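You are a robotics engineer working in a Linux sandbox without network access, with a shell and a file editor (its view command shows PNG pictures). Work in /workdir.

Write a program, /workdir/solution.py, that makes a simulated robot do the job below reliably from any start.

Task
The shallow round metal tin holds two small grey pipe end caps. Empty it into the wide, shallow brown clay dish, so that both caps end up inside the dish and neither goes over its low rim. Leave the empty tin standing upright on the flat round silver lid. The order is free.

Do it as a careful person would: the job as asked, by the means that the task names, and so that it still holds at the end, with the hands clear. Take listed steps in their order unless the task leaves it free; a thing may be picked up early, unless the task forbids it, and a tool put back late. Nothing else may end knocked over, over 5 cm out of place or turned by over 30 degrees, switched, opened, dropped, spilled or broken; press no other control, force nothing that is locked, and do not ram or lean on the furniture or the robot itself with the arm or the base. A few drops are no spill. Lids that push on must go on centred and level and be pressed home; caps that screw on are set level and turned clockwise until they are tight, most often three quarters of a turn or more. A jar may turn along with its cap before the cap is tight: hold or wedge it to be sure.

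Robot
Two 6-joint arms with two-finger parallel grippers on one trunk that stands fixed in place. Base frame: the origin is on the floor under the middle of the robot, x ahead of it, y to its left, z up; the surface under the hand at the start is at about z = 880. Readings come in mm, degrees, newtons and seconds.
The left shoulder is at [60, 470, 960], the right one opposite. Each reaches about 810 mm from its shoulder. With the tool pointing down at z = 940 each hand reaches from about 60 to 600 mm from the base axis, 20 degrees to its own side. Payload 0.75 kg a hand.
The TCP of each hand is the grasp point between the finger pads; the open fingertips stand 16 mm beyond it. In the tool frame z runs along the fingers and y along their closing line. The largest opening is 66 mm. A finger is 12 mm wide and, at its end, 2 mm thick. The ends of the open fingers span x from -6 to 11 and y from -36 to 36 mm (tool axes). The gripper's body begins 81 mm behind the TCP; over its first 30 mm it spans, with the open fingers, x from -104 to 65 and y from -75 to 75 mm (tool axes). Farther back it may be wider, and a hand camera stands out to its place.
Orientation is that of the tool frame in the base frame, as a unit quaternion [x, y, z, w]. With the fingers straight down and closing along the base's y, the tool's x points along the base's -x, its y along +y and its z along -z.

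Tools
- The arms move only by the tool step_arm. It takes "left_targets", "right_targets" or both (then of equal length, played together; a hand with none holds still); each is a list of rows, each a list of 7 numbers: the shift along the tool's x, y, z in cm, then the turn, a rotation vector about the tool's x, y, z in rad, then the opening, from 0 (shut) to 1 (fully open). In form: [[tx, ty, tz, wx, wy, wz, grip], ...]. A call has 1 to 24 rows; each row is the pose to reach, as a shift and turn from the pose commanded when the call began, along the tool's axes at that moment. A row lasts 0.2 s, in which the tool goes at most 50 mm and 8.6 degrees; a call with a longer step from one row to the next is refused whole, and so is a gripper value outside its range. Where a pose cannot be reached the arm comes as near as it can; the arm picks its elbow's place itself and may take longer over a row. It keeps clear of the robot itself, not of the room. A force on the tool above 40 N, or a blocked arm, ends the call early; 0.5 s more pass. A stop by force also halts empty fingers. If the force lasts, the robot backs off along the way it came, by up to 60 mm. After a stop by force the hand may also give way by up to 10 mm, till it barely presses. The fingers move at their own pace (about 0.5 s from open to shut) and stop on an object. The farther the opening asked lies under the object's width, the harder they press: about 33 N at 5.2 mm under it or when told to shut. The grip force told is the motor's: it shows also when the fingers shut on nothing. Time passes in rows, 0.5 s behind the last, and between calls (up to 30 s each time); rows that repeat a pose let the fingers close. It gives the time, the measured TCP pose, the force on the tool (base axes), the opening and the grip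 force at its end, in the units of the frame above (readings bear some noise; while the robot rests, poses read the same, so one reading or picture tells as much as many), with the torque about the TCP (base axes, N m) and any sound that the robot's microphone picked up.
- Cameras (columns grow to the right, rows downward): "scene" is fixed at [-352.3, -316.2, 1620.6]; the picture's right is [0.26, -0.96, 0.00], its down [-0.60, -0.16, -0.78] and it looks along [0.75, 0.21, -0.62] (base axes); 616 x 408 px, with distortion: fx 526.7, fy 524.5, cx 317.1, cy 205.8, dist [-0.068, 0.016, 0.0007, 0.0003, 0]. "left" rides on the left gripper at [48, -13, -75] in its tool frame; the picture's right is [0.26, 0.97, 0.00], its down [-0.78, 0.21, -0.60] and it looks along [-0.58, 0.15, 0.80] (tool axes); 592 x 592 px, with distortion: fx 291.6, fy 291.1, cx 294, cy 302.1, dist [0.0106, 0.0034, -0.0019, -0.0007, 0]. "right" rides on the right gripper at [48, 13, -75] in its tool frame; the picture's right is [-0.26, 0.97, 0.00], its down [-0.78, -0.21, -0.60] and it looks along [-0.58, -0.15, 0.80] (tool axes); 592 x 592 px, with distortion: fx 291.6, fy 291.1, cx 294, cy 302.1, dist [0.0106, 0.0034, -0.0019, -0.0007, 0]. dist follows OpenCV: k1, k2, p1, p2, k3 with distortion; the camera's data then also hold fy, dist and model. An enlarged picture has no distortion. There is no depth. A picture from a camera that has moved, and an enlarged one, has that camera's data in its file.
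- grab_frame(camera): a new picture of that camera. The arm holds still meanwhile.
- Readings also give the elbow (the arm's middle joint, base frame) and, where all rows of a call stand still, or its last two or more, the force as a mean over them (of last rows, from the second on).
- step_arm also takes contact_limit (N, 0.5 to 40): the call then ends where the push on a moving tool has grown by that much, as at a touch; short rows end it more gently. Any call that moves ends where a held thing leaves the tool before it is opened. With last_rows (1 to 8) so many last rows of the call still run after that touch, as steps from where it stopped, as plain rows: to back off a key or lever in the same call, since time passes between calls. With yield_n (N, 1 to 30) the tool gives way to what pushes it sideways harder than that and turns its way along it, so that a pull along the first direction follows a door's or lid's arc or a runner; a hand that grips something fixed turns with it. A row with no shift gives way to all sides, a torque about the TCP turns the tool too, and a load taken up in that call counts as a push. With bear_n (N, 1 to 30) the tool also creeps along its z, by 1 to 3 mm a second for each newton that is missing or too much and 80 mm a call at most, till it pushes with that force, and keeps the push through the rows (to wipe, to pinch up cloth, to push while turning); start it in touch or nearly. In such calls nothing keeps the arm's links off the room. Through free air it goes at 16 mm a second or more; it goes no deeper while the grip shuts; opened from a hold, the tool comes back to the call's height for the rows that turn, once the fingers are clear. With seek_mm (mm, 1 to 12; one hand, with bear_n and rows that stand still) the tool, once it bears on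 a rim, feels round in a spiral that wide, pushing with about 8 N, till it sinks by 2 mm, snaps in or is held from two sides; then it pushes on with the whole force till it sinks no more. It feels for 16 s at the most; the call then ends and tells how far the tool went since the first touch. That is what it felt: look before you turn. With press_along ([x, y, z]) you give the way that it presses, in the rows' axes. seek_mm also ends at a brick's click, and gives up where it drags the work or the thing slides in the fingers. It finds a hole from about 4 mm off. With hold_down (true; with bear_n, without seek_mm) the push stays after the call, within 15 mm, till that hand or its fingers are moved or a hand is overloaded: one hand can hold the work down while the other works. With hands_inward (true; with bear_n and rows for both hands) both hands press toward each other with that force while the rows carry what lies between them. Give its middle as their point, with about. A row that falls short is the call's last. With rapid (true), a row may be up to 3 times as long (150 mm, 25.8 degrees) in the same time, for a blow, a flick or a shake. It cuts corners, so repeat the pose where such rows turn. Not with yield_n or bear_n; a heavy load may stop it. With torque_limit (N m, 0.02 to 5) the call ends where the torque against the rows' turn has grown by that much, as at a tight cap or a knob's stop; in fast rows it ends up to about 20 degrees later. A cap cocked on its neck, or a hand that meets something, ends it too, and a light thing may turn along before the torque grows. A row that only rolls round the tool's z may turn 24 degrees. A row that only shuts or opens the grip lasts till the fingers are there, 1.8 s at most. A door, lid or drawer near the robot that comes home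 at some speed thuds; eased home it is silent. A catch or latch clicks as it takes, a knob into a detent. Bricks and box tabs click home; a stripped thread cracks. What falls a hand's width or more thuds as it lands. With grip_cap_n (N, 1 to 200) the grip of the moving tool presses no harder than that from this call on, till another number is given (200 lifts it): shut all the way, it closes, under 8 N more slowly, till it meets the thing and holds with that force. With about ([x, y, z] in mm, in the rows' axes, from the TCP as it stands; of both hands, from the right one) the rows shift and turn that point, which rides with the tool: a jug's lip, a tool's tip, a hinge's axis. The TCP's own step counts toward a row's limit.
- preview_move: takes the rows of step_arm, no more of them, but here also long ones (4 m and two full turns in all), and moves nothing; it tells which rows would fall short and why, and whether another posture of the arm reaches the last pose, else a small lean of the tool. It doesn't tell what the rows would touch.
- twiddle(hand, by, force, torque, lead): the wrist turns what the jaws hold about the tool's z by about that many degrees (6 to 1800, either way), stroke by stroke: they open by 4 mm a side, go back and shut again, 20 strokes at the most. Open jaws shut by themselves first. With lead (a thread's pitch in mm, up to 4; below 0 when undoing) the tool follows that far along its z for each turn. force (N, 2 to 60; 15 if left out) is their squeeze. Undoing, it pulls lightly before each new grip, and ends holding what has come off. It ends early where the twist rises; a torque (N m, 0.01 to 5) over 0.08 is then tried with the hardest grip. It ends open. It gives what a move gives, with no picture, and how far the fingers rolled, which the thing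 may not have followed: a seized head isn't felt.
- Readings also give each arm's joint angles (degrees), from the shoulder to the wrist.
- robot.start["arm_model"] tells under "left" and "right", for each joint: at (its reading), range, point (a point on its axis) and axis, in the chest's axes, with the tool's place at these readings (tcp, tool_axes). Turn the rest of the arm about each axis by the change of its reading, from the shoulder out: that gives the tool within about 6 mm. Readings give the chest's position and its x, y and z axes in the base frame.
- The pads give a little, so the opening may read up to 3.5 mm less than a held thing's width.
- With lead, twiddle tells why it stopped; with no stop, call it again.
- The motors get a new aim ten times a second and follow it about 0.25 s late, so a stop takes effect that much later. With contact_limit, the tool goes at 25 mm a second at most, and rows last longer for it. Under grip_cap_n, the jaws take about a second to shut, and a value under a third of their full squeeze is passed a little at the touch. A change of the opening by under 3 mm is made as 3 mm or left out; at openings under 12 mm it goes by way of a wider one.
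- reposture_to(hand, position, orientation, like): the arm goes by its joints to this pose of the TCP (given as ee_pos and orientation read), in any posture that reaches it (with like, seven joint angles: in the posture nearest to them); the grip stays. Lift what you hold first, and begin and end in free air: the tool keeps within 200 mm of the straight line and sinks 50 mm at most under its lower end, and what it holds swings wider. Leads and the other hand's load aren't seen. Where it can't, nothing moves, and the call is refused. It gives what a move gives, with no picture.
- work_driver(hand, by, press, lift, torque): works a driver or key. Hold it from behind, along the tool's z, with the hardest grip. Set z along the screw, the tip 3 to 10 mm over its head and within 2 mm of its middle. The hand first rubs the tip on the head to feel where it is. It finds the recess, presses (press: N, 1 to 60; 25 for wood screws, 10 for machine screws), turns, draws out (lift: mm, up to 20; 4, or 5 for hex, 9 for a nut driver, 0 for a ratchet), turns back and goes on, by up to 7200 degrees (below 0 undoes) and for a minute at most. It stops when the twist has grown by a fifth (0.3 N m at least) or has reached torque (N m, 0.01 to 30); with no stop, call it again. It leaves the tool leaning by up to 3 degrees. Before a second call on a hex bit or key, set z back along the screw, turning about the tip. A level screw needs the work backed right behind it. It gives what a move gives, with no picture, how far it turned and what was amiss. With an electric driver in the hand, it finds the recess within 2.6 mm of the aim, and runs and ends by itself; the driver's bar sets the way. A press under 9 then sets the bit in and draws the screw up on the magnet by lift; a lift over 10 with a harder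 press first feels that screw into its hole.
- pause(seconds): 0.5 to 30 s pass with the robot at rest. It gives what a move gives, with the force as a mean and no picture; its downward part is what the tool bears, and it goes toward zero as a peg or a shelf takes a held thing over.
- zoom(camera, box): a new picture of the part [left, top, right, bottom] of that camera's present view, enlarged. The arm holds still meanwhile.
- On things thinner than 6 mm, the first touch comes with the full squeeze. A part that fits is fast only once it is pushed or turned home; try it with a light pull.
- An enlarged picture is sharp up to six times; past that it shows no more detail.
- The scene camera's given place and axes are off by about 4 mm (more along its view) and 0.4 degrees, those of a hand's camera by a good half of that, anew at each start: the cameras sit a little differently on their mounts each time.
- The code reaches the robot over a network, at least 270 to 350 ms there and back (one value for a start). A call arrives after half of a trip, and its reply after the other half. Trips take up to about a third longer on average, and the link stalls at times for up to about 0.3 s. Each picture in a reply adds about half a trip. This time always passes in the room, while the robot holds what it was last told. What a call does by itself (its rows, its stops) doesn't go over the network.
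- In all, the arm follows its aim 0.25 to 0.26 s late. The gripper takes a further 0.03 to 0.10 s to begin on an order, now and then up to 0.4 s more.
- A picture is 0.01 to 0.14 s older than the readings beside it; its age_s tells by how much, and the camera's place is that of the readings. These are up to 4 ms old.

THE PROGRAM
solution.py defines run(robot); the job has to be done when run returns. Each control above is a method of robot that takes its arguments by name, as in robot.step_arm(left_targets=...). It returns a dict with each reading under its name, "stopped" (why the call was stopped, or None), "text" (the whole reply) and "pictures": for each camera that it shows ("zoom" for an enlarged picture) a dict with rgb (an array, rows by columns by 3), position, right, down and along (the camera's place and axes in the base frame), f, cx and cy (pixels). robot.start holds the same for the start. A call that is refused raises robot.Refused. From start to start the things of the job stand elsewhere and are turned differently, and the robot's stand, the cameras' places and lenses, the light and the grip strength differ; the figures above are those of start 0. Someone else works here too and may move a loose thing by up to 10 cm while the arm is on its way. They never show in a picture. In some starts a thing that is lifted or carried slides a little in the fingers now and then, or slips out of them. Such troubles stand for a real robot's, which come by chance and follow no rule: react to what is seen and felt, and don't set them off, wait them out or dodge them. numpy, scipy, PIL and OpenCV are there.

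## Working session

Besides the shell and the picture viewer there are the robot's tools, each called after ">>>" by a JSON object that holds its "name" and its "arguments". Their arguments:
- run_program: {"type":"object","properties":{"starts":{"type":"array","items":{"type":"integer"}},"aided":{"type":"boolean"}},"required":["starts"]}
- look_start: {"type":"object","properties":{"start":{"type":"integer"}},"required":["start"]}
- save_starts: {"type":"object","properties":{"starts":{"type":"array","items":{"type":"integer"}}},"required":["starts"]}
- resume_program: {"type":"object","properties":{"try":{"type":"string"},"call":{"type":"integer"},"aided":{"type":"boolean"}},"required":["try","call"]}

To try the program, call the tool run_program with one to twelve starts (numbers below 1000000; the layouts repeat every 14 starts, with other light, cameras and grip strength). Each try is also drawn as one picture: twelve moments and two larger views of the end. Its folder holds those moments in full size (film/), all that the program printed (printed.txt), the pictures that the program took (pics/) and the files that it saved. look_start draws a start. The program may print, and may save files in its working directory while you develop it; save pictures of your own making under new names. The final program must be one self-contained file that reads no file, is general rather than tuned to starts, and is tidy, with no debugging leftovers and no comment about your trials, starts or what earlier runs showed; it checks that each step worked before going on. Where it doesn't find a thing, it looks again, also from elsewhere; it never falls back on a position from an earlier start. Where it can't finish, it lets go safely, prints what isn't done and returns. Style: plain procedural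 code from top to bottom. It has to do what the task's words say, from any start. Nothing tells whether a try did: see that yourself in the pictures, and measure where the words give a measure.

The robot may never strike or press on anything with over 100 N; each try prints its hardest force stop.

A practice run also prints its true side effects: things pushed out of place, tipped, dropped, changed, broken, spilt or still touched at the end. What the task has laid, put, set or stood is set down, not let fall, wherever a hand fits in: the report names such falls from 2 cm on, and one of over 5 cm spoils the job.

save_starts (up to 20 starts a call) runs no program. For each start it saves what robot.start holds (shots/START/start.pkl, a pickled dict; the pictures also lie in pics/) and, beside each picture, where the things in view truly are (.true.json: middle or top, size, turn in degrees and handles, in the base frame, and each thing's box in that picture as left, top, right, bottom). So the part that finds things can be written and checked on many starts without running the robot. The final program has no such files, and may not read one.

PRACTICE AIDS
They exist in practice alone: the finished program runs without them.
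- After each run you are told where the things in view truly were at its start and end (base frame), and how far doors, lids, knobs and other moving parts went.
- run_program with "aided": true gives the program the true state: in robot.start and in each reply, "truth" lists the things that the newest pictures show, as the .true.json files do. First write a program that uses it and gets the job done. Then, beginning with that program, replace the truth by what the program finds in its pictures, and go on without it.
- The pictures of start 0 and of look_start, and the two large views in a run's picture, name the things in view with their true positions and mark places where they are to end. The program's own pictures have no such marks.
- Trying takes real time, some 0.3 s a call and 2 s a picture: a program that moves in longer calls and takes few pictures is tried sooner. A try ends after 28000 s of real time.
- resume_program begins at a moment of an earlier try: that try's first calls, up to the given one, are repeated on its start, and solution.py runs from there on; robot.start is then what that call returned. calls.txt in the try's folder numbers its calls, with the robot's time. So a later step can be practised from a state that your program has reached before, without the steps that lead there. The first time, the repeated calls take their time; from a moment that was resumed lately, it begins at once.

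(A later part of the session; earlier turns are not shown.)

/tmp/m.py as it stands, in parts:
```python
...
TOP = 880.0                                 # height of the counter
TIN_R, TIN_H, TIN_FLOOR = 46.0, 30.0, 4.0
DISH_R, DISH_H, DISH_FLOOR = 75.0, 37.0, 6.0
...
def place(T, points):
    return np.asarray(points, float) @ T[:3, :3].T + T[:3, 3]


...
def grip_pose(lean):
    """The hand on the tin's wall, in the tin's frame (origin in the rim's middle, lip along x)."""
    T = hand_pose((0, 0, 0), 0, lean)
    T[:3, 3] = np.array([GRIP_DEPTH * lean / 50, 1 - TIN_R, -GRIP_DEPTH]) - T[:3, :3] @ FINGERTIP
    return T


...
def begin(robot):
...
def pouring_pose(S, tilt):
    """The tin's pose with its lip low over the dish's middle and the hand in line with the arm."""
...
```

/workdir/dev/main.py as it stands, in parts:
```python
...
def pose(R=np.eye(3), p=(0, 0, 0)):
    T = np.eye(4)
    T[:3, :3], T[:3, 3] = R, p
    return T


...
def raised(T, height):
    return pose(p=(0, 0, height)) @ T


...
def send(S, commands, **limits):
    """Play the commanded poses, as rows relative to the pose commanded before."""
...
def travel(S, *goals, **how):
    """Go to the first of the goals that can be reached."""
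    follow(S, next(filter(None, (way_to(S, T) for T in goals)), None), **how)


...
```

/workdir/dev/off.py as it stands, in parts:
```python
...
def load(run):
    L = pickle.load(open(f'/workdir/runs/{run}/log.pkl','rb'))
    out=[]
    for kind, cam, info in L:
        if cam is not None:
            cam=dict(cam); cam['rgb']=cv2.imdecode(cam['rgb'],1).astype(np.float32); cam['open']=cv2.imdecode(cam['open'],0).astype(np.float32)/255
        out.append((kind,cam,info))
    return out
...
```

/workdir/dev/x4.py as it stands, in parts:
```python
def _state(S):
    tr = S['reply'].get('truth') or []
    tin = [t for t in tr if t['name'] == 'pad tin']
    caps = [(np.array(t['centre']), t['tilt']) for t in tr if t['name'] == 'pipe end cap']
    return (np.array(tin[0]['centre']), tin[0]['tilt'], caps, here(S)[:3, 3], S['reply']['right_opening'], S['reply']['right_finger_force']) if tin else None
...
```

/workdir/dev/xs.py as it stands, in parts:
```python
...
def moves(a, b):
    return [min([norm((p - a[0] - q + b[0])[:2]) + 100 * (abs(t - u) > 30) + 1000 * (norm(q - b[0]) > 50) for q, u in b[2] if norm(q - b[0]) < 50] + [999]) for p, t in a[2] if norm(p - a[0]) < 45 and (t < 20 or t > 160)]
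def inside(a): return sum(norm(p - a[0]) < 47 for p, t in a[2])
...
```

>>> {"name": "run_program", "arguments": {"starts": [74,66,46,38], "aided": true}}

```text
start 74: the program ran to its end; ended at 508 s after 294 calls; force stops 0; side effects: none; picture: runs/024_start74/film.png
truly, at the start (base frame, mm): pipe end cap middle [460.0, -150.0, 893.0], turned -90.0 degrees; clay dish middle [460.0, -310.0, 898.0], turned -90.0 degrees; pipe end cap middle [460.0, -190.0, 893.0], turned -90.0 degrees; pad tin middle [460.0, -170.0, 895.0], turned -90.0 degrees; tin lid middle [447.0, -48.0, 882.0], turned -167.0 degrees; forty millimetre deck screw middle [318.0, -361.0, 883.0], turned -60.0 degrees; forty millimetre deck screw middle [366.0, -343.0, 883.0], turned -20.0 degrees; tap spout middle [632.0, 569.0, 976.0], turned to -40.0 degrees (shut -60.0, open 60.0); motor oil can middle [455.0, -515.0, 1047.0], turned -94.0 degrees; forty millimetre deck screw middle [312.0, -85.0, 883.0], turned -72.0 degrees; forty millimetre deck screw middle [355.0, -80.0, 883.0], turned -5.0 degrees; pole clamp middle [553.0, -55.0, 1059.0], turned -90.0 degrees; rusty nipple middle [559.0, -204.0, 894.0], turned -102.0 degrees; duct tape middle [336.0, -7.0, 905.0], turned -90.0 degrees; tap lever middle [726.0, 472.0, 998.0], turned to -0.0 degrees (shut 0.0, open 30.0); coffee maker stop button middle [671.0, -230.0, 1112.0], slid to -0.0 (shut 0.0, open 4.0)
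truly, at the end (base frame, mm): pipe end cap middle [450.0, -155.0, 893.0], turned -35.0 degrees; clay dish middle [460.0, -310.0, 898.0], turned -90.0 degrees; pipe end cap middle [487.0, -175.0, 893.0], turned 169.0 degrees; pad tin middle [460.0, -169.0, 895.0], turned -139.0 degrees; tin lid middle [447.0, -48.0, 882.0], turned -167.0 degrees; rusty nipple middle [559.0, -204.0, 894.0], turned -102.0 degrees; forty millimetre deck screw middle [355.0, -80.0, 883.0], turned -5.0 degrees; forty millimetre deck screw middle [312.0, -85.0, 883.0], turned -72.0 degrees; old pipe middle [614.0, -188.0, 892.0], turned -89.0 degrees; corroded flat bar middle [621.0, -190.0, 912.0], turned -102.0 degrees; duct tape middle [336.0, -7.0, 905.0], turned -90.0 degrees; corroded pipe middle [641.0, -195.0, 891.0], turned -89.0 degrees; pole clamp middle [553.0, -55.0, 1059.0], turned -90.0 degrees; black hose middle [638.0, -346.0, 913.0]; drip emitter middle [496.0, 69.0, 890.0], turned -90.0 degrees; sprinkler base middle [640.0, -393.0, 931.0], turned -90.0 degrees
truly, parts that move: tap spout turns from -60 (shut) to 60 (open) degrees: -40 at the start, -40 to -40 on the way, -40 at the end; tap lever turns from 0 (shut) to 30 (open) degrees: -0 at the start, -0 to -0 on the way, -0 at the end; coffee maker stop button slides from 0 (shut) to 4 (open) mm: -0 at the start, -0 to -0 on the way, -0 at the end; brew button slides from 0 (shut) to 4 (open) mm: -0 at the start, -0 to -0 on the way, -0 at the end

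start 66: the program ran to its end; ended at 532 s after 293 calls; force stops 0; side effects: none; picture: runs/024_start66/film.png
truly, at the start (base frame, mm): pipe end cap middle [460.0, -150.0, 893.0], turned -90.0 degrees; clay dish middle [460.0, -310.0, 898.0], turned -90.0 degrees; pipe end cap middle [460.0, -190.0, 893.0], turned -90.0 degrees; pad tin middle [460.0, -170.0, 895.0], turned -90.0 degrees; tin lid middle [452.0, -45.0, 882.0], turned -179.0 degrees; forty millimetre deck screw middle [366.0, -343.0, 883.0], turned -20.0 degrees; forty millimetre deck screw middle [318.0, -361.0, 883.0], turned -60.0 degrees; forty millimetre deck screw middle [312.0, -85.0, 883.0], turned -72.0 degrees; tap spout middle [632.0, 569.0, 976.0], turned to -40.0 degrees (shut -60.0, open 60.0); forty millimetre deck screw middle [355.0, -80.0, 883.0], turned -5.0 degrees; motor oil can middle [455.0, -515.0, 1047.0], turned -94.0 degrees; rusty nipple middle [559.0, -204.0, 894.0], turned -102.0 degrees; pole clamp middle [553.0, -55.0, 1059.0], turned -90.0 degrees; duct tape middle [336.0, -7.0, 905.0], turned -90.0 degrees; tap lever middle [726.0, 472.0, 998.0], turned to -0.0 degrees (shut 0.0, open 30.0); coffee maker stop button middle [671.0, -230.0, 1112.0], slid to -0.0 (shut 0.0, open 4.0)
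truly, at the end (base frame, mm): pipe end cap middle [510.0, -239.0, 889.0], turned 178.0 degrees; clay dish middle [459.0, -312.0, 898.0], turned -89.0 degrees; pipe end cap middle [459.0, -189.0, 893.0], turned -73.0 degrees; pad tin middle [460.0, -170.0, 895.0], turned -165.0 degrees; tin lid middle [452.0, -45.0, 882.0], turned -179.0 degrees; rusty nipple middle [559.0, -204.0, 894.0], turned -102.0 degrees; forty millimetre deck screw middle [355.0, -80.0, 883.0], turned -5.0 degrees; forty millimetre deck screw middle [366.0, -343.0, 883.0], turned -20.0 degrees; forty millimetre deck screw middle [312.0, -85.0, 883.0], turned -72.0 degrees; old pipe middle [614.0, -188.0, 892.0], turned -89.0 degrees; corroded flat bar middle [621.0, -190.0, 912.0], turned -102.0 degrees; forty millimetre deck screw middle [318.0, -361.0, 883.0], turned -60.0 degrees; corroded pipe middle [641.0, -195.0, 891.0], turned -89.0 degrees; duct tape middle [336.0, -7.0, 905.0], turned -90.0 degrees; pole clamp middle [553.0, -55.0, 1059.0], turned -90.0 degrees; black hose middle [638.0, -345.0, 913.0]
truly, parts that move: tap spout turns from -60 (shut) to 60 (open) degrees: -40 at the start, -40 to -40 on the way, -40 at the end; tap lever turns from 0 (shut) to 30 (open) degrees: -0 at the start, -0 to -0 on the way, -0 at the end; coffee maker stop button slides from 0 (shut) to 4 (open) mm: -0 at the start, -0 to -0 on the way, -0 at the end; brew button slides from 0 (shut) to 4 (open) mm: -0 at the start, -0 to -0 on the way, -0 at the end

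start 46: the program ran to its end; ended at 505 s after 297 calls; force stops 0; side effects: none; picture: runs/024_start46/film.png
truly, at the start (base frame, mm): pipe end cap middle [460.0, -150.0, 893.0], turned -90.0 degrees; clay dish middle [460.0, -310.0, 898.0], turned -90.0 degrees; pipe end cap middle [460.0, -190.0, 893.0], turned -90.0 degrees; pad tin middle [460.0, -170.0, 895.0], turned -90.0 degrees; tin lid middle [447.0, -48.0, 882.0], turned -166.0 degrees; forty millimetre deck screw middle [318.0, -361.0, 883.0], turned -60.0 degrees; forty millimetre deck screw middle [366.0, -343.0, 883.0], turned -20.0 degrees; tap spout middle [632.0, 569.0, 976.0], turned to -40.0 degrees (shut -60.0, open 60.0); motor oil can middle [455.0, -515.0, 1047.0], turned -94.0 degrees; forty millimetre deck screw middle [312.0, -85.0, 883.0], turned -72.0 degrees; forty millimetre deck screw middle [355.0, -80.0, 883.0], turned -5.0 degrees; tap lever middle [726.0, 472.0, 998.0], turned to -0.0 degrees (shut 0.0, open 30.0); rusty nipple middle [559.0, -204.0, 894.0], turned -102.0 degrees; duct tape middle [336.0, -7.0, 905.0], turned -90.0 degrees; pole clamp middle [553.0, -55.0, 1059.0], turned -90.0 degrees; coffee maker stop button middle [671.0, -230.0, 1112.0], slid to -0.0 (shut 0.0, open 4.0)
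truly, at the end (base frame, mm): pipe end cap middle [563.0, -116.0, 889.0], turned 89.0 degrees; clay dish middle [460.0, -310.0, 898.0], turned -90.0 degrees; pipe end cap middle [475.0, -145.0, 893.0], turned -166.0 degrees; pad tin middle [460.0, -172.0, 895.0], turned -153.0 degrees; tin lid middle [447.0, -48.0, 882.0], turned -166.0 degrees; rusty nipple middle [559.0, -204.0, 894.0], turned -102.0 degrees; forty millimetre deck screw middle [355.0, -80.0, 883.0], turned -5.0 degrees; forty millimetre deck screw middle [312.0, -85.0, 883.0], turned -72.0 degrees; old pipe middle [614.0, -188.0, 892.0], turned -89.0 degrees; corroded flat bar middle [621.0, -190.0, 912.0], turned -102.0 degrees; corroded pipe middle [641.0, -195.0, 891.0], turned -89.0 degrees; duct tape middle [336.0, -7.0, 905.0], turned -90.0 degrees; pole clamp middle [553.0, -55.0, 1059.0], turned -90.0 degrees; black hose middle [638.0, -345.0, 913.0]; sprinkler base middle [640.0, -393.0, 931.0], turned -90.0 degrees; tap spout middle [632.0, 569.0, 976.0], turned to -40.0 degrees (shut -60.0, open 60.0)
truly, parts that move: tap spout turns from -60 (shut) to 60 (open) degrees: -40 at the start, -40 to -40 on the way, -40 at the end; tap lever turns from 0 (shut) to 30 (open) degrees: -0 at the start, -0 to -0 on the way, -0 at the end; coffee maker stop button slides from 0 (shut) to 4 (open) mm: -0 at the start, -0 to -0 on the way, -0 at the end; brew button slides from 0 (shut) to 4 (open) mm: -0 at the start, -0 to -0 on the way, -0 at the end

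start 38: the program ran to its end; ended at 525 s after 310 calls; force stops 0; side effects: none; picture: runs/024_start38/film.png
truly, at the start (base frame, mm): pipe end cap middle [460.0, -150.0, 893.0], turned -90.0 degrees; clay dish middle [460.0, -310.0, 898.0], turned -90.0 degrees; pipe end cap middle [460.0, -190.0, 893.0], turned -90.0 degrees; pad tin middle [460.0, -170.0, 895.0], turned -90.0 degrees; tin lid middle [452.0, -45.0, 882.0], turned -179.0 degrees; forty millimetre deck screw middle [318.0, -361.0, 883.0], turned -60.0 degrees; forty millimetre deck screw middle [366.0, -343.0, 883.0], turned -20.0 degrees; tap spout middle [632.0, 569.0, 976.0], turned to -40.0 degrees (shut -60.0, open 60.0); motor oil can middle [455.0, -515.0, 1047.0], turned -94.0 degrees; forty millimetre deck screw middle [312.0, -85.0, 883.0], turned -72.0 degrees; forty millimetre deck screw middle [355.0, -80.0, 883.0], turned -5.0 degrees; rusty nipple middle [559.0, -204.0, 894.0], turned -102.0 degrees; tap lever middle [726.0, 472.0, 998.0], turned to -0.0 degrees (shut 0.0, open 30.0); duct tape middle [336.0, -7.0, 905.0], turned -90.0 degrees; pole clamp middle [553.0, -55.0, 1059.0], turned -90.0 degrees; coffee maker stop button middle [671.0, -230.0, 1112.0], slid to -0.0 (shut 0.0, open 4.0)
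truly, at the end (base frame, mm): pipe end cap middle [543.0, -313.0, 891.0], turned 34.0 degrees; clay dish middle [460.0, -310.0, 898.0], turned -90.0 degrees; pipe end cap middle [504.0, -117.0, 889.0], turned -131.0 degrees; pad tin middle [463.0, -171.0, 895.0], turned -176.0 degrees; tin lid middle [452.0, -45.0, 882.0], turned -179.0 degrees; rusty nipple middle [559.0, -204.0, 894.0], turned -102.0 degrees; forty millimetre deck screw middle [355.0, -80.0, 883.0], turned -5.0 degrees; forty millimetre deck screw middle [366.0, -343.0, 883.0], turned -20.0 degrees; forty millimetre deck screw middle [312.0, -85.0, 883.0], turned -72.0 degrees; old pipe middle [614.0, -188.0, 892.0], turned -89.0 degrees; corroded flat bar middle [621.0, -190.0, 912.0], turned -102.0 degrees; forty millimetre deck screw middle [318.0, -361.0, 883.0], turned -60.0 degrees; corroded pipe middle [641.0, -195.0, 891.0], turned -89.0 degrees; duct tape middle [336.0, -7.0, 905.0], turned -90.0 degrees; pole clamp middle [553.0, -55.0, 1059.0], turned -90.0 degrees; black hose middle [638.0, -345.0, 913.0]
truly, parts that move: tap spout turns from -60 (shut) to 60 (open) degrees: -40 at the start, -40 to -40 on the way, -40 at the end; tap lever turns from 0 (shut) to 30 (open) degrees: -0 at the start, -0 to -0 on the way, -0 at the end; coffee maker stop button slides from 0 (shut) to 4 (open) mm: -0 at the start, -0 to -0 on the way, -0 at the end; brew button slides from 0 (shut) to 4 (open) mm: -0 at the start, -0 to -0 on the way, -0 at the end
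```

```bash
cd /workdir; python3 dev/xs.py 024; grep -c setback runs/024_*/trace.txt
```

```text
runs/024_start38/trace.txt:1
runs/024_start46/trace.txt:0
runs/024_start66/trace.txt:1
runs/024_start74/trace.txt:2Traceback (most recent call last):
  File "/workdir/dev/xs.py", line 15, in <module>
    if abs(v[1] - u[1]) >= 5 or abs(z) > 4 or m > 6 or inside(v) < inside(u): ev.append('%s%s:z%d,t%d,c%d%s' % (s, tag, z, v[1], m, '!OUT' * (inside(v) < inside(u))))
                                                                                                                                    ~~~~~~~^~~~~~~~~~~~~~~~~~~~~~~~~
TypeError: can't multiply sequence by non-int of type 'numpy.bool'
```

```bash
cd /workdir && sed -i "s/'!OUT' \* (inside(v) < inside(u))/'!OUT' * int(inside(v) < inside(u))/" dev/xs.py && python3 dev/xs.py 024; grep -h setback runs/024_*/trace.txt
```

```text
(28, 17, 7, 0) n 38 standing 30 F 9 tilt 2.6 38P:z3,t5,c2 38P:z5,t6,c4 46L:z-6,t10,c0 46P:z1,t2,c10 46P:z0,t1,c6 66L:z-5,t3,c31 74P:z2,t3,c6 74P:z4,t4,c11 74L:z-5,t10,c20 74L:z-5,t12,c43
(28, 17, 12, 0) n 40 standing 31 F 13 tilt 3.6 38L:z-4,t12,c146!OUT 38L:z-12,t5,c23 38L:z-1,t7,c0 46L:z-3,t10,c21 46L:z-2,t8,c133!OUT 46L:z0,t7,c0 46L:z-2,t6,c24 46L:z-2,t8,c15 66L:z2,t8,c19 66L:z2,t8,c55!OUT 74P:z5,t5,c3 74P:z4,t4,c2
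(28, 17, 18, 0) n 38 standing 29 F 17 tilt 2.7 38L:z2,t10,c999!OUT 38L:z0,t7,c0 38L:z0,t9,c0 46L:z3,t8,c0 66L:z0,t7,c143 74L:z-1,t4,c34 74P:z1,t1,c32 74P:z5,t6,c1
setback the arm stopped in row 5 (right hand): the held thing left the tool; the commanded pose is now the measured one
setback the arm stopped in row 5 (right hand): the held thing left the tool; the commanded pose is now the measured one
setback the arm stopped in row 5 (right hand): the held thing left the tool; the commanded pose is now the measured one
setback the arm stopped in row 5 (right hand): the held thing left the tool; the commanded pose is now the measured one
```

```bash
cd /workdir; cat > /tmp/a.py <<'E'
import pickle, glob, numpy as np
exec(open('/workdir/dev/xs.py').read().split('R = coll')[0])
for f in sorted(glob.glob('/workdir/runs/024_*/exp.pkl')):
    print(f[-10:-8], end=': ')
    for cfg, a, b, c, more in pickle.load(open(f, 'rb')):
        z = (c[0] - b[0] - c[3] + b[3])[2]; ev = abs(c[1] - b[1]) >= 4 or abs(z) > 4 or max(moves(b, c) + [0]) > 6
        print(('*%d:%.1f>%.1f,t%d>%d' % (cfg[2], b[4], c[4], b[1], c[1])) if ev else '%.1f' % b[4] + ('>%.1f' % c[4] if c[4] != b[4] else ''), end=' ')
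    print()
E
python3 /tmp/a.py; grep -h -B22 "left the tool" runs/024_start74/texts.txt | grep -i "step_arm\|right_ee\|right_opening\|finger_force\|sound\|heard" | head; grep -h -i "sound\|heard\|micro\|thud" runs/024_*/texts.txt | cut -c1-90 | sort | uniq -c | sort -rn | head -5
```

```text
38: *12:3.8>3.0,t1>12 3.6 3.4 4.6 4.6 3.7>3.4 4.4 5.3 *12:5.2>4.0,t0>5 4.7 3.8 3.7>3.5 4.0 4.2>4.1 *18:4.6>3.8,t2>10 4.3>4.1 *12:4.6>4.1,t1>5 4.6 4.6>4.3 4.3 *18:4.8>4.0,t1>7 5.3 *12:4.7>4.0,t0>7 *18:4.0>3.2,t4>9 4.2 3.6 5.0 3.5>3.6 4.7 
46: 3.4 *12:3.1>2.5,t2>10 2.8 3.4 4.0 4.7 4.7 4.0 4.7 4.7 *12:5.0>4.0,t0>8 3.1 *12:4.3>4.0,t0>7 *7:4.3>3.4,t0>10 *18:4.3>4.0,t2>8 4.7 4.7 3.7 3.7 3.1 4.0>3.7 3.4 3.1 3.7 4.0>3.7 *12:3.1>2.5,t1>6 4.7 *12:3.7>2.5,t2>8 4.0 4.7 
66: 4.2 3.9 *12:4.2>3.9,t1>8 4.2 4.2 3.3 3.9>3.6 3.0 3.3 3.9 2.7 *7:4.5>3.9,t2>3 3.3 4.8 *18:3.9>3.3,t3>7 3.0 3.0 3.6>3.3 4.5 4.8 *7:4.8>4.5,t0>4 4.2 *12:4.8>4.2,t1>8 3.0 *7:3.6>3.6,t1>5 3.3 3.9 3.0>2.7 3.0 
74: 2.8 3.5 4.5 3.1 4.2 3.1 *18:4.2>3.8,t1>4 4.9 4.5 4.9 3.5 4.5 3.5 3.8 3.5 *7:3.5>2.8,t1>10 3.8 *7:3.8>3.1,t1>12 4.5 4.9 3.5>3.8 4.2 3.5 4.5 4.5 3.1 3.8>3.5 3.1 
#130 step_arm rows 5: clock: 227.1
left_finger_force: 0.0
right_ee_pos: [426.2, -212.3, 941.9]
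right_opening: 0.7
right_finger_force: 0.0
#173 step_arm rows 5: clock: 301.4
left_finger_force: 0.1
right_ee_pos: [431.8, -222.0, 941.8]
right_opening: 0.0
right_finger_force: 21.3
```

```bash
cd /workdir && cat > dev/x4b.py <<'E'
def lift(S, T, how):
    more = [_state(S)]
    def rest(): send(S, [S['command']] * 6)
    try:
        for step in (lambda: travel(S, raised(T, 12), mm=3), rest, lambda: travel(S, raised(T, 45), mm=10), rest,
                     lambda: travel(S, raised(T, 80), mm=10), lambda: travel(S, pose(p=(-35, 0, 80)) @ T, mm=10), lambda: travel(S, raised(T, 40), mm=10)):
            step(); more.append(_state(S))
    except Setback as e:
        more.append(None); S['held'] = None
    return more
E
cat > dev/xp.py <<'E'
import pickle, glob, sys, numpy as np
exec(open('/workdir/dev/xs.py').read().split('R = coll')[0])
for f in sorted(glob.glob(f'/workdir/runs/{sys.argv[1]}_*/exp.pkl')):
    rows = pickle.load(open(f, 'rb')); print(f.split('start')[1][:-8], 'n', len(rows), end=': ')
    for k, (cfg, a, b, c, more) in enumerate(rows):
        for i, (u, v) in enumerate(zip(more, more[1:])):
            if v is None: print('#%d ph%d DROP' % (k, i), end=' | '); break
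            z = (v[0] - u[0] - v[3] + u[3])[2]; m = max(moves(u, v) + [0])
            if abs(v[1] - u[1]) >= 4 or abs(z) > 4.5 or m > 6 or u[4] - v[4] > 0.45: print('#%d ph%d %.1f>%.1f t%d>%d z%d c%d' % (k, i, u[4], v[4], u[1], v[1], z, m) + '!' * int(inside(v) < inside(u)), end=' | ')
    print()
E
(cat dev/main.py dev/harness.py; echo "SETS=[(28,17,14,0)]; REPEAT=18"; cat dev/x4.py dev/x4b.py) > solution.py
```

```text
(no output)
```

>>> {"name": "run_program", "arguments": {"starts": [46,67,73], "aided": true}}

```text
start 46: the program ran to its end; ended at 526 s after 292 calls; force stops 0; side effects: none; picture: runs/025_start46/film.png
truly, at the start (base frame, mm): pipe end cap middle [460.0, -150.0, 893.0], turned -90.0 degrees; clay dish middle [460.0, -310.0, 898.0], turned -90.0 degrees; pipe end cap middle [460.0, -190.0, 893.0], turned -90.0 degrees; pad tin middle [460.0, -170.0, 895.0], turned -90.0 degrees; tin lid middle [447.0, -48.0, 882.0], turned -166.0 degrees; forty millimetre deck screw middle [318.0, -361.0, 883.0], turned -60.0 degrees; forty millimetre deck screw middle [366.0, -343.0, 883.0], turned -20.0 degrees; tap spout middle [632.0, 569.0, 976.0], turned to -40.0 degrees (shut -60.0, open 60.0); motor oil can middle [455.0, -515.0, 1047.0], turned -94.0 degrees; forty millimetre deck screw middle [312.0, -85.0, 883.0], turned -72.0 degrees; forty millimetre deck screw middle [355.0, -80.0, 883.0], turned -5.0 degrees; tap lever middle [726.0, 472.0, 998.0], turned to -0.0 degrees (shut 0.0, open 30.0); rusty nipple middle [559.0, -204.0, 894.0], turned -102.0 degrees; duct tape middle [336.0, -7.0, 905.0], turned -90.0 degrees; pole clamp middle [553.0, -55.0, 1059.0], turned -90.0 degrees; coffee maker stop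 button middle [671.0, -230.0, 1112.0], slid to -0.0 (shut 0.0, open 4.0)
truly, at the end (base frame, mm): pipe end cap middle [463.0, -153.0, 895.0], turned 179.0 degrees; clay dish middle [460.0, -310.0, 898.0], turned -90.0 degrees; pipe end cap middle [484.0, -153.0, 893.0], turned 121.0 degrees; pad tin middle [459.0, -172.0, 895.0], turned -126.0 degrees; tin lid middle [447.0, -48.0, 882.0], turned -166.0 degrees; rusty nipple middle [559.0, -204.0, 894.0], turned -102.0 degrees; forty millimetre deck screw middle [355.0, -80.0, 883.0], turned -5.0 degrees; forty millimetre deck screw middle [312.0, -85.0, 883.0], turned -72.0 degrees; old pipe middle [614.0, -188.0, 892.0], turned -89.0 degrees; corroded flat bar middle [621.0, -190.0, 912.0], turned -102.0 degrees; duct tape middle [336.0, -7.0, 905.0], turned -90.0 degrees; corroded pipe middle [641.0, -195.0, 891.0], turned -89.0 degrees; pole clamp middle [553.0, -55.0, 1059.0], turned -90.0 degrees; black hose middle [638.0, -345.0, 913.0]; drip emitter middle [496.0, 69.0, 890.0], turned -90.0 degrees; tap spout middle [632.0, 569.0, 976.0], turned to -40.0 degrees (shut -60.0, open 60.0)
truly, parts that move: tap spout turns from -60 (shut) to 60 (open) degrees: -40 at the start, -40 to -40 on the way, -40 at the end; tap lever turns from 0 (shut) to 30 (open) degrees: -0 at the start, -0 to -0 on the way, -0 at the end; coffee maker stop button slides from 0 (shut) to 4 (open) mm: -0 at the start, -0 to -0 on the way, -0 at the end; brew button slides from 0 (shut) to 4 (open) mm: -0 at the start, -0 to -0 on the way, -0 at the end

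start 67: the program ran to its end; ended at 553 s after 297 calls; force stops 0; side effects: none; picture: runs/025_start67/film.png
truly, at the start (base frame, mm): pipe end cap middle [460.0, -200.0, 893.0], turned -90.0 degrees; clay dish middle [460.0, -360.0, 898.0], turned -90.0 degrees; pipe end cap middle [460.0, -240.0, 893.0], turned -90.0 degrees; pad tin middle [460.0, -220.0, 895.0], turned -90.0 degrees; tin lid middle [448.0, -68.0, 882.0], turned -93.0 degrees; forty millimetre deck screw middle [366.0, -393.0, 883.0], turned -20.0 degrees; forty millimetre deck screw middle [318.0, -411.0, 883.0], turned -60.0 degrees; forty millimetre deck screw middle [312.0, -135.0, 883.0], turned -72.0 degrees; forty millimetre deck screw middle [355.0, -130.0, 883.0], turned -5.0 degrees; pole clamp middle [553.0, -105.0, 1059.0], turned -90.0 degrees; motor oil can middle [455.0, -565.0, 1047.0], turned -94.0 degrees; duct tape middle [336.0, -57.0, 905.0], turned -90.0 degrees; coffee maker stop button middle [671.0, -280.0, 1112.0], slid to -0.0 (shut 0.0, open 4.0); brew button middle [673.0, -240.0, 1112.0], slid to -0.0 (shut 0.0, open 4.0); tap spout middle [632.0, 519.0, 976.0], turned to -40.0 degrees (shut -60.0, open 60.0); rusty nipple middle [559.0, -254.0, 894.0], turned -102.0 degrees
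truly, at the end (base frame, mm): pipe end cap middle [453.0, -212.0, 893.0], turned -111.0 degrees; clay dish middle [460.0, -360.0, 898.0], turned -90.0 degrees; pipe end cap middle [453.0, -235.0, 893.0], turned -108.0 degrees; pad tin middle [459.0, -222.0, 895.0], turned -120.0 degrees; tin lid middle [448.0, -68.0, 882.0], turned -93.0 degrees; rusty nipple middle [559.0, -254.0, 894.0], turned -102.0 degrees; forty millimetre deck screw middle [355.0, -130.0, 883.0], turned -5.0 degrees; forty millimetre deck screw middle [366.0, -393.0, 883.0], turned -20.0 degrees; forty millimetre deck screw middle [312.0, -135.0, 883.0], turned -72.0 degrees; old pipe middle [614.0, -238.0, 892.0], turned -89.0 degrees; corroded flat bar middle [621.0, -240.0, 912.0], turned -102.0 degrees; forty millimetre deck screw middle [318.0, -411.0, 883.0], turned -60.0 degrees; duct tape middle [336.0, -57.0, 905.0], turned -90.0 degrees; corroded pipe middle [641.0, -245.0, 891.0], turned -89.0 degrees; pole clamp middle [553.0, -105.0, 1059.0], turned -90.0 degrees; black hose middle [638.0, -396.0, 913.0]
truly, parts that move: coffee maker stop button slides from 0 (shut) to 4 (open) mm: -0 at the start, -0 to -0 on the way, -0 at the end; brew button slides from 0 (shut) to 4 (open) mm: -0 at the start, -0 to -0 on the way, -0 at the end; tap spout turns from -60 (shut) to 60 (open) degrees: -40 at the start, -40 to -40 on the way, -40 at the end

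start 73: the program ran to its end; ended at 559 s after 302 calls; force stops 0; side effects: none; picture: runs/025_start73/film.png
truly, at the start (base frame, mm): pipe end cap middle [480.0, -142.0, 893.0], turned -98.0 degrees; clay dish middle [510.0, -310.0, 898.0], turned -90.0 degrees; pipe end cap middle [474.0, -182.0, 893.0], turned -98.0 degrees; pad tin middle [477.0, -162.0, 895.0], turned -98.0 degrees; tin lid middle [475.0, -66.0, 882.0], turned -90.0 degrees; forty millimetre deck screw middle [368.0, -361.0, 883.0], turned -60.0 degrees; forty millimetre deck screw middle [416.0, -343.0, 883.0], turned -20.0 degrees; forty millimetre deck screw middle [362.0, -85.0, 883.0], turned -72.0 degrees; motor oil can middle [505.0, -515.0, 1047.0], turned -94.0 degrees; forty millimetre deck screw middle [405.0, -80.0, 883.0], turned -5.0 degrees; tap spout middle [682.0, 569.0, 976.0], turned to -40.0 degrees (shut -60.0, open 60.0); duct tape middle [386.0, -7.0, 905.0], turned -90.0 degrees; rusty nipple middle [609.0, -204.0, 894.0], turned -102.0 degrees; tap lever middle [776.0, 472.0, 998.0], turned to -0.0 degrees (shut 0.0, open 30.0); pole clamp middle [603.0, -55.0, 1059.0], turned -90.0 degrees; coffee maker stop button middle [721.0, -230.0, 1112.0], slid to -0.0 (shut 0.0, open 4.0)
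truly, at the end (base frame, mm): pipe end cap middle [510.0, -159.0, 893.0], turned -105.0 degrees; clay dish middle [510.0, -310.0, 898.0], turned -90.0 degrees; pipe end cap middle [493.0, -188.0, 895.0], turned 119.0 degrees; pad tin middle [479.0, -163.0, 895.0], turned -178.0 degrees; tin lid middle [475.0, -66.0, 882.0], turned -90.0 degrees; forty millimetre deck screw middle [405.0, -80.0, 883.0], turned -5.0 degrees; forty millimetre deck screw middle [362.0, -85.0, 883.0], turned -72.0 degrees; rusty nipple middle [609.0, -204.0, 894.0], turned -102.0 degrees; duct tape middle [386.0, -7.0, 905.0], turned -90.0 degrees; old pipe middle [664.0, -188.0, 892.0], turned -89.0 degrees; corroded flat bar middle [671.0, -190.0, 912.0], turned -102.0 degrees; corroded pipe middle [691.0, -195.0, 891.0], turned -89.0 degrees; pole clamp middle [603.0, -55.0, 1059.0], turned -90.0 degrees; black hose middle [688.0, -345.0, 913.0]; drip emitter middle [546.0, 69.0, 890.0], turned -90.0 degrees; sprinkler base middle [690.0, -393.0, 931.0], turned -90.0 degrees
truly, parts that move: tap spout turns from -60 (shut) to 60 (open) degrees: -40 at the start, -40 to -40 on the way, -40 at the end; tap lever turns from 0 (shut) to 30 (open) degrees: -0 at the start, -0 to -0 on the way, -0 at the end; coffee maker stop button slides from 0 (shut) to 4 (open) mm: -0 at the start, -0 to -0 on the way, -0 at the end; brew button slides from 0 (shut) to 4 (open) mm: -0 at the start, -0 to -0 on the way, -0 at the end
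```

```bash
cd /workdir; python3 dev/xp.py 025
```

```text
46 n 18: #1 ph4 3.4>3.1 t1>12 z-6 c50 | #5 ph6 4.0>3.4 t3>7 z-1 c1 | #6 ph2 DROP | #10 ph4 3.4>2.8 t5>7 z-5 c8 | #15 ph4 4.0>3.1 t0>13 z-4 c107 | #16 ph0 4.3>3.7 t0>0 z-10 c9 | 
67 n 18: 
73 n 18: #0 ph4 2.9>2.9 t1>9 z-4 c37 | #6 ph5 2.6>2.2 t2>6 z-3 c113 | #7 ph4 4.4>4.0 t1>5 z0 c2 | #9 ph0 4.2>3.7 t1>1 z-12 c4 | #11 ph2 4.0>3.7 t0>2 z-1 c51 | #12 ph4 4.0>3.5 t0>4 z0 c0 | 
```

```bash
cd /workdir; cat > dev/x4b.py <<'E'
def lift(S, T, how):
    more = [_state(S)]
    try:
        for step in (lambda: travel(S, raised(T, 45), mm=10), lambda: travel(S, pose(p=(-35, 0, 90)) @ T, mm=10), lambda: travel(S, raised(T, 40), mm=12)):
            step(); more.append(_state(S))
    except Setback as e:
        more.append(None); S['held'] = None
    return more
E
cat > dev/xp.py <<'E'
import pickle, glob, sys, collections, numpy as np
exec(open('/workdir/dev/xs.py').read().split('R = coll')[0])
R = collections.defaultdict(list)
for f in sorted(sum([glob.glob(f'/workdir/runs/{r}_*/exp.pkl') for r in sys.argv[1:]], [])):
    for row in pickle.load(open(f, 'rb')): R[row[0]].append(row)
for cfg, rows in sorted(R.items()):
    ev = []
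    for _, a, b, c, more in rows:
        for i, (u, v) in enumerate(zip([a] + more, more)):
            if v is None: ev.append('DROP'); break
            z = (v[0] - u[0] - v[3] + u[3])[2]; m = max(moves(u, v) + [-1])
            if abs(v[1] - u[1]) >= 5 or abs(z) > 4.5 or m > 8 or inside(v) < inside(u): ev.append('P' * (i == 0) + 't%d,z%d,c%d' % (v[1], z, m) + '!OUT' * int(inside(v) < inside(u)))
    ok = [r for r in rows if r[4][-1] is not None]
    print(cfg, 'n', len(rows), 'F %.1f' % np.mean([r[4][-1][5] for r in ok]), 'tilt med %.0f' % np.median([r[4][-1][1] for r in ok]), 'slide med %.1f' % np.median([(r[4][-1][0] - r[2][0] - r[4][-1][3] + r[2][3])[2] for r in ok]), ':', *ev)
E
(cat dev/main.py dev/harness.py; echo "SETS=[(28,17,3,0),(28,17,6,0),(16,20,6,0)]; REPEAT=10"; cat dev/x4.py dev/x4b.py) > solution.py
```

```text
(no output)
```

>>> {"name": "run_program", "arguments": {"starts": [46,73,74,66], "aided": true}}

```text
start 46: the program ran to its end; ended at 611 s after 335 calls; force stops 0; side effects: none; picture: runs/026_start46/film.png
truly, at the start (base frame, mm): pipe end cap middle [460.0, -150.0, 893.0], turned -90.0 degrees; clay dish middle [460.0, -310.0, 898.0], turned -90.0 degrees; pipe end cap middle [460.0, -190.0, 893.0], turned -90.0 degrees; pad tin middle [460.0, -170.0, 895.0], turned -90.0 degrees; tin lid middle [447.0, -48.0, 882.0], turned -166.0 degrees; forty millimetre deck screw middle [318.0, -361.0, 883.0], turned -60.0 degrees; forty millimetre deck screw middle [366.0, -343.0, 883.0], turned -20.0 degrees; tap spout middle [632.0, 569.0, 976.0], turned to -40.0 degrees (shut -60.0, open 60.0); motor oil can middle [455.0, -515.0, 1047.0], turned -94.0 degrees; forty millimetre deck screw middle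 [312.0, -85.0, 883.0], turned -72.0 degrees; forty millimetre deck screw middle [355.0, -80.0, 883.0], turned -5.0 degrees; tap lever middle [726.0, 472.0, 998.0], turned to -0.0 degrees (shut 0.0, open 30.0); rusty nipple middle [559.0, -204.0, 894.0], turned -102.0 degrees; duct tape middle [336.0, -7.0, 905.0], turned -90.0 degrees; pole clamp middle [553.0, -55.0, 1059.0], turned -90.0 degrees; coffee maker stop button middle [671.0, -230.0, 1112.0], slid to -0.0 (shut 0.0, open 4.0)
truly, at the end (base frame, mm): pipe end cap middle [454.0, -145.0, 895.0], turned -168.0 degrees; clay dish middle [460.0, -310.0, 898.0], turned -90.0 degrees; pipe end cap middle [437.0, -164.0, 895.0], turned -147.0 degrees; pad tin middle [460.0, -172.0, 895.0], turned -147.0 degrees; tin lid middle [447.0, -48.0, 882.0], turned -166.0 degrees; rusty nipple middle [559.0, -204.0, 894.0], turned -102.0 degrees; forty millimetre deck screw middle [355.0, -80.0, 883.0], turned -5.0 degrees; forty millimetre deck screw middle [312.0, -85.0, 883.0], turned -72.0 degrees; old pipe middle [614.0, -188.0, 892.0], turned -89.0 degrees; corroded flat bar middle [621.0, -190.0, 912.0], turned -102.0 degrees; corroded pipe middle [641.0, -195.0, 891.0], turned -89.0 degrees; duct tape middle [336.0, -7.0, 905.0], turned -90.0 degrees; pole clamp middle [553.0, -55.0, 1059.0], turned -90.0 degrees; black hose middle [638.0, -345.0, 913.0]; sprinkler base middle [640.0, -393.0, 931.0], turned -90.0 degrees; tap spout middle [632.0, 569.0, 976.0], turned to -40.0 degrees (shut -60.0, open 60.0)
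truly, parts that move: tap spout turns from -60 (shut) to 60 (open) degrees: -40 at the start, -40 to -40 on the way, -40 at the end; tap lever turns from 0 (shut) to 30 (open) degrees: -0 at the start, -0 to -0 on the way, -0 at the end; coffee maker stop button slides from 0 (shut) to 4 (open) mm: -0 at the start, -0 to -0 on the way, -0 at the end; brew button slides from 0 (shut) to 4 (open) mm: -0 at the start, -0 to -0 on the way, -0 at the end

start 73: the program ran to its end; ended at 659 s after 355 calls; force stops 0; side effects: endcap on the floor; picture: runs/026_start73/film.png
truly, at the start (base frame, mm): pipe end cap middle [480.0, -142.0, 893.0], turned -98.0 degrees; clay dish middle [510.0, -310.0, 898.0], turned -90.0 degrees; pipe end cap middle [474.0, -182.0, 893.0], turned -98.0 degrees; pad tin middle [477.0, -162.0, 895.0], turned -98.0 degrees; tin lid middle [475.0, -66.0, 882.0], turned -90.0 degrees; forty millimetre deck screw middle [368.0, -361.0, 883.0], turned -60.0 degrees; forty millimetre deck screw middle [416.0, -343.0, 883.0], turned -20.0 degrees; forty millimetre deck screw middle [362.0, -85.0, 883.0], turned -72.0 degrees; motor oil can middle [505.0, -515.0, 1047.0], turned -94.0 degrees; forty millimetre deck screw middle [405.0, -80.0, 883.0], turned -5.0 degrees; tap spout middle [682.0, 569.0, 976.0], turned to -40.0 degrees (shut -60.0, open 60.0); duct tape middle [386.0, -7.0, 905.0], turned -90.0 degrees; rusty nipple middle [609.0, -204.0, 894.0], turned -102.0 degrees; tap lever middle [776.0, 472.0, 998.0], turned to -0.0 degrees (shut 0.0, open 30.0); pole clamp middle [603.0, -55.0, 1059.0], turned -90.0 degrees; coffee maker stop button middle [721.0, -230.0, 1112.0], slid to -0.0 (shut 0.0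, open 4.0)
truly, at the end (base frame, mm): pipe end cap middle [158.0, -162.0, 13.0], turned -83.0 degrees; clay dish middle [510.0, -310.0, 898.0], turned -90.0 degrees; pipe end cap middle [508.0, -146.0, 893.0], turned -121.0 degrees; pad tin middle [482.0, -163.0, 895.0], turned 128.0 degrees; tin lid middle [475.0, -66.0, 882.0], turned -90.0 degrees; forty millimetre deck screw middle [405.0, -80.0, 883.0], turned -5.0 degrees; rusty nipple middle [609.0, -204.0, 894.0], turned -102.0 degrees; forty millimetre deck screw middle [362.0, -85.0, 883.0], turned -72.0 degrees; forty millimetre deck screw middle [368.0, -361.0, 883.0], turned -60.0 degrees; old pipe middle [664.0, -188.0, 892.0], turned -89.0 degrees; corroded flat bar middle [671.0, -190.0, 912.0], turned -102.0 degrees; duct tape middle [386.0, -7.0, 905.0], turned -90.0 degrees; corroded pipe middle [691.0, -195.0, 891.0], turned -89.0 degrees; pole clamp middle [603.0, -55.0, 1059.0], turned -90.0 degrees; black hose middle [688.0, -345.0, 913.0]; drip emitter middle [546.0, 69.0, 890.0], turned -90.0 degrees
truly, parts that move: tap spout turns from -60 (shut) to 60 (open) degrees: -40 at the start, -40 to -40 on the way, -40 at the end; tap lever turns from 0 (shut) to 30 (open) degrees: -0 at the start, -0 to -0 on the way, -0 at the end; coffee maker stop button slides from 0 (shut) to 4 (open) mm: -0 at the start, -0 to -0 on the way, -0 at the end; brew button slides from 0 (shut) to 4 (open) mm: -0 at the start, -0 to -0 on the way, -0 at the end

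start 74: the program ran to its end; ended at 655 s after 354 calls; force stops 0; side effects: none; picture: runs/026_start74/film.png
truly, at the start (base frame, mm): pipe end cap middle [460.0, -150.0, 893.0], turned -90.0 degrees; clay dish middle [460.0, -310.0, 898.0], turned -90.0 degrees; pipe end cap middle [460.0, -190.0, 893.0], turned -90.0 degrees; pad tin middle [460.0, -170.0, 895.0], turned -90.0 degrees; tin lid middle [447.0, -48.0, 882.0], turned -167.0 degrees; forty millimetre deck screw middle [318.0, -361.0, 883.0], turned -60.0 degrees; forty millimetre deck screw middle [366.0, -343.0, 883.0], turned -20.0 degrees; tap spout middle [632.0, 569.0, 976.0], turned to -40.0 degrees (shut -60.0, open 60.0); motor oil can middle [455.0, -515.0, 1047.0], turned -94.0 degrees; forty millimetre deck screw middle [312.0, -85.0, 883.0], turned -72.0 degrees; forty millimetre deck screw middle [355.0, -80.0, 883.0], turned -5.0 degrees; pole clamp middle [553.0, -55.0, 1059.0], turned -90.0 degrees; rusty nipple middle [559.0, -204.0, 894.0], turned -102.0 degrees; duct tape middle [336.0, -7.0, 905.0], turned -90.0 degrees; tap lever middle [726.0, 472.0, 998.0], turned to -0.0 degrees (shut 0.0, open 30.0); coffee maker stop button middle [671.0, -230.0, 1112.0], slid to -0.0 (shut 0.0, open 4.0)
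truly, at the end (base frame, mm): pipe end cap middle [445.0, -145.0, 893.0], turned 38.0 degrees; clay dish middle [460.0, -310.0, 898.0], turned -90.0 degrees; pipe end cap middle [466.0, -141.0, 893.0], turned -137.0 degrees; pad tin middle [461.0, -170.0, 895.0], turned -143.0 degrees; tin lid middle [447.0, -48.0, 882.0], turned -167.0 degrees; rusty nipple middle [559.0, -204.0, 894.0], turned -102.0 degrees; forty millimetre deck screw middle [355.0, -80.0, 883.0], turned -5.0 degrees; forty millimetre deck screw middle [312.0, -85.0, 883.0], turned -72.0 degrees; old pipe middle [614.0, -188.0, 892.0], turned -89.0 degrees; corroded flat bar middle [621.0, -190.0, 912.0], turned -102.0 degrees; duct tape middle [336.0, -7.0, 905.0], turned -90.0 degrees; corroded pipe middle [641.0, -195.0, 891.0], turned -89.0 degrees; pole clamp middle [553.0, -55.0, 1059.0], turned -90.0 degrees; black hose middle [638.0, -346.0, 913.0]; drip emitter middle [496.0, 69.0, 890.0], turned -90.0 degrees; sprinkler base middle [640.0, -393.0, 931.0], turned -90.0 degrees
truly, parts that move: tap spout turns from -60 (shut) to 60 (open) degrees: -40 at the start, -40 to -40 on the way, -40 at the end; tap lever turns from 0 (shut) to 30 (open) degrees: -0 at the start, -0 to -0 on the way, -0 at the end; coffee maker stop button slides from 0 (shut) to 4 (open) mm: -0 at the start, -0 to -0 on the way, -0 at the end; brew button slides from 0 (shut) to 4 (open) mm: -0 at the start, -0 to -0 on the way, -0 at the end

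start 66: the program ran to its end; ended at 650 s after 336 calls; force stops 0; side effects: none; picture: runs/026_start66/film.png
truly, at the start (base frame, mm): pipe end cap middle [460.0, -150.0, 893.0], turned -90.0 degrees; clay dish middle [460.0, -310.0, 898.0], turned -90.0 degrees; pipe end cap middle [460.0, -190.0, 893.0], turned -90.0 degrees; pad tin middle [460.0, -170.0, 895.0], turned -90.0 degrees; tin lid middle [452.0, -45.0, 882.0], turned -179.0 degrees; forty millimetre deck screw middle [366.0, -343.0, 883.0], turned -20.0 degrees; forty millimetre deck screw middle [318.0, -361.0, 883.0], turned -60.0 degrees; forty millimetre deck screw middle [312.0, -85.0, 883.0], turned -72.0 degrees; tap spout middle [632.0, 569.0, 976.0], turned to -40.0 degrees (shut -60.0, open 60.0); forty millimetre deck screw middle [355.0, -80.0, 883.0], turned -5.0 degrees; motor oil can middle [455.0, -515.0, 1047.0], turned -94.0 degrees; rusty nipple middle [559.0, -204.0, 894.0], turned -102.0 degrees; pole clamp middle [553.0, -55.0, 1059.0], turned -90.0 degrees; duct tape middle [336.0, -7.0, 905.0], turned -90.0 degrees; tap lever middle [726.0, 472.0, 998.0], turned to -0.0 degrees (shut 0.0, open 30.0); coffee maker stop button middle [671.0, -230.0, 1112.0], slid to -0.0 (shut 0.0, open 4.0)
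truly, at the end (base frame, mm): pipe end cap middle [454.0, -173.0, 895.0], turned 149.0 degrees; clay dish middle [460.0, -310.0, 898.0], turned -90.0 degrees; pipe end cap middle [491.0, -176.0, 895.0], turned 162.0 degrees; pad tin middle [462.0, -172.0, 895.0], turned -142.0 degrees; tin lid middle [452.0, -45.0, 882.0], turned -179.0 degrees; rusty nipple middle [559.0, -204.0, 894.0], turned -102.0 degrees; forty millimetre deck screw middle [355.0, -80.0, 883.0], turned -5.0 degrees; forty millimetre deck screw middle [366.0, -343.0, 883.0], turned -20.0 degrees; forty millimetre deck screw middle [312.0, -85.0, 883.0], turned -72.0 degrees; old pipe middle [614.0, -188.0, 892.0], turned -89.0 degrees; corroded flat bar middle [621.0, -190.0, 912.0], turned -102.0 degrees; forty millimetre deck screw middle [318.0, -361.0, 883.0], turned -60.0 degrees; corroded pipe middle [641.0, -195.0, 891.0], turned -89.0 degrees; duct tape middle [336.0, -7.0, 905.0], turned -90.0 degrees; pole clamp middle [553.0, -55.0, 1059.0], turned -90.0 degrees; black hose middle [638.0, -345.0, 913.0]
truly, parts that move: tap spout turns from -60 (shut) to 60 (open) degrees: -40 at the start, -40 to -40 on the way, -40 at the end; tap lever turns from 0 (shut) to 30 (open) degrees: -0 at the start, -0 to -0 on the way, -0 at the end; coffee maker stop button slides from 0 (shut) to 4 (open) mm: -0 at the start, -0 to -0 on the way, -0 at the end; brew button slides from 0 (shut) to 4 (open) mm: -0 at the start, -0 to -0 on the way, -0 at the end
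```

```bash
cd /workdir; python3 dev/xp.py 026; grep -h setback runs/026_*/trace.txt | cut -c1-90 | sort | uniq -c
```

```text
(16, 20, 6, 0) n 40 F 8.2 tilt med 2 slide med -0.8 : t3,z-1,c25 DROP t1,z-7,c128 t5,z-2,c-1 DROP Pt3,z2,c13 t2,z-2,c129 t2,z-2,c26 Pt3,z3,c16 t4,z-3,c16 Pt2,z1,c15 t4,z-2,c21
(28, 17, 3, 0) n 40 F 5.2 tilt med 2 slide med -0.6 : DROP Pt3,z3,c29 DROP t8,z-2,c120 DROP t6,z-2,c2 Pt1,z2,c22 DROP Pt5,z15,c5 t20,z-21,c133!OUT DROP DROP t9,z3,c5 DROP Pt3,z4,c5 t8,z-3,c1
(28, 17, 6, 0) n 40 F 8.1 tilt med 2 slide med 0.2 : DROP DROP Pt3,z4,c8 DROP t6,z0,c119 DROP DROP Pt2,z4,c2 DROP Pt2,z1,c12 DROP DROP
```

```bash
cd /workdir; ls shots | head -3; cat > /tmp/a.py <<'E'
exec(open('/workdir/dev/off.py').read())
import types
d = sorted(glob.glob('/workdir/shots/*/start.pkl'))[0]
S = begin(types.SimpleNamespace(start=pickle.load(open(d, 'rb'))))
for dish in ((460, -310), (560, -310), (410, -310)):
  S['at']['dish'] = np.array([*dish, 917.]); print(dish)
  for GRIP_DEPTH, leans in ((17, (28,)), (21, (28, 22, 16, 10, 5, 0))):
    for lean in leans:
        S['held'] = inv(grip_pose(lean))
        print(' ', GRIP_DEPTH, lean, [int(place(pouring_pose(S, t), [TIN_R, 0, 0])[2] - TOP - DISH_FLOOR) for t in (90, 100, 105, 110, 115, 120, 126)])
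  break
E
python3 /tmp/a.py
```

```text
0
1
10
(460, -310)
  17 28 [28, 28, 28, 28, 28, 35, 47]
  21 28 [28, 28, 28, 28, 28, 35, 47]
  21 22 [28, 28, 28, 28, 35, 44, 79]
  21 16 [28, 35, 52, 61, 70, 79, 88]
  21 10 [41, 56, 64, 71, 79, 86, 103]
  21 5 [50, 64, 71, 79, 86, 97, 121]
  21 0 [58, 71, 77, 86, 95, 113, 136]
```

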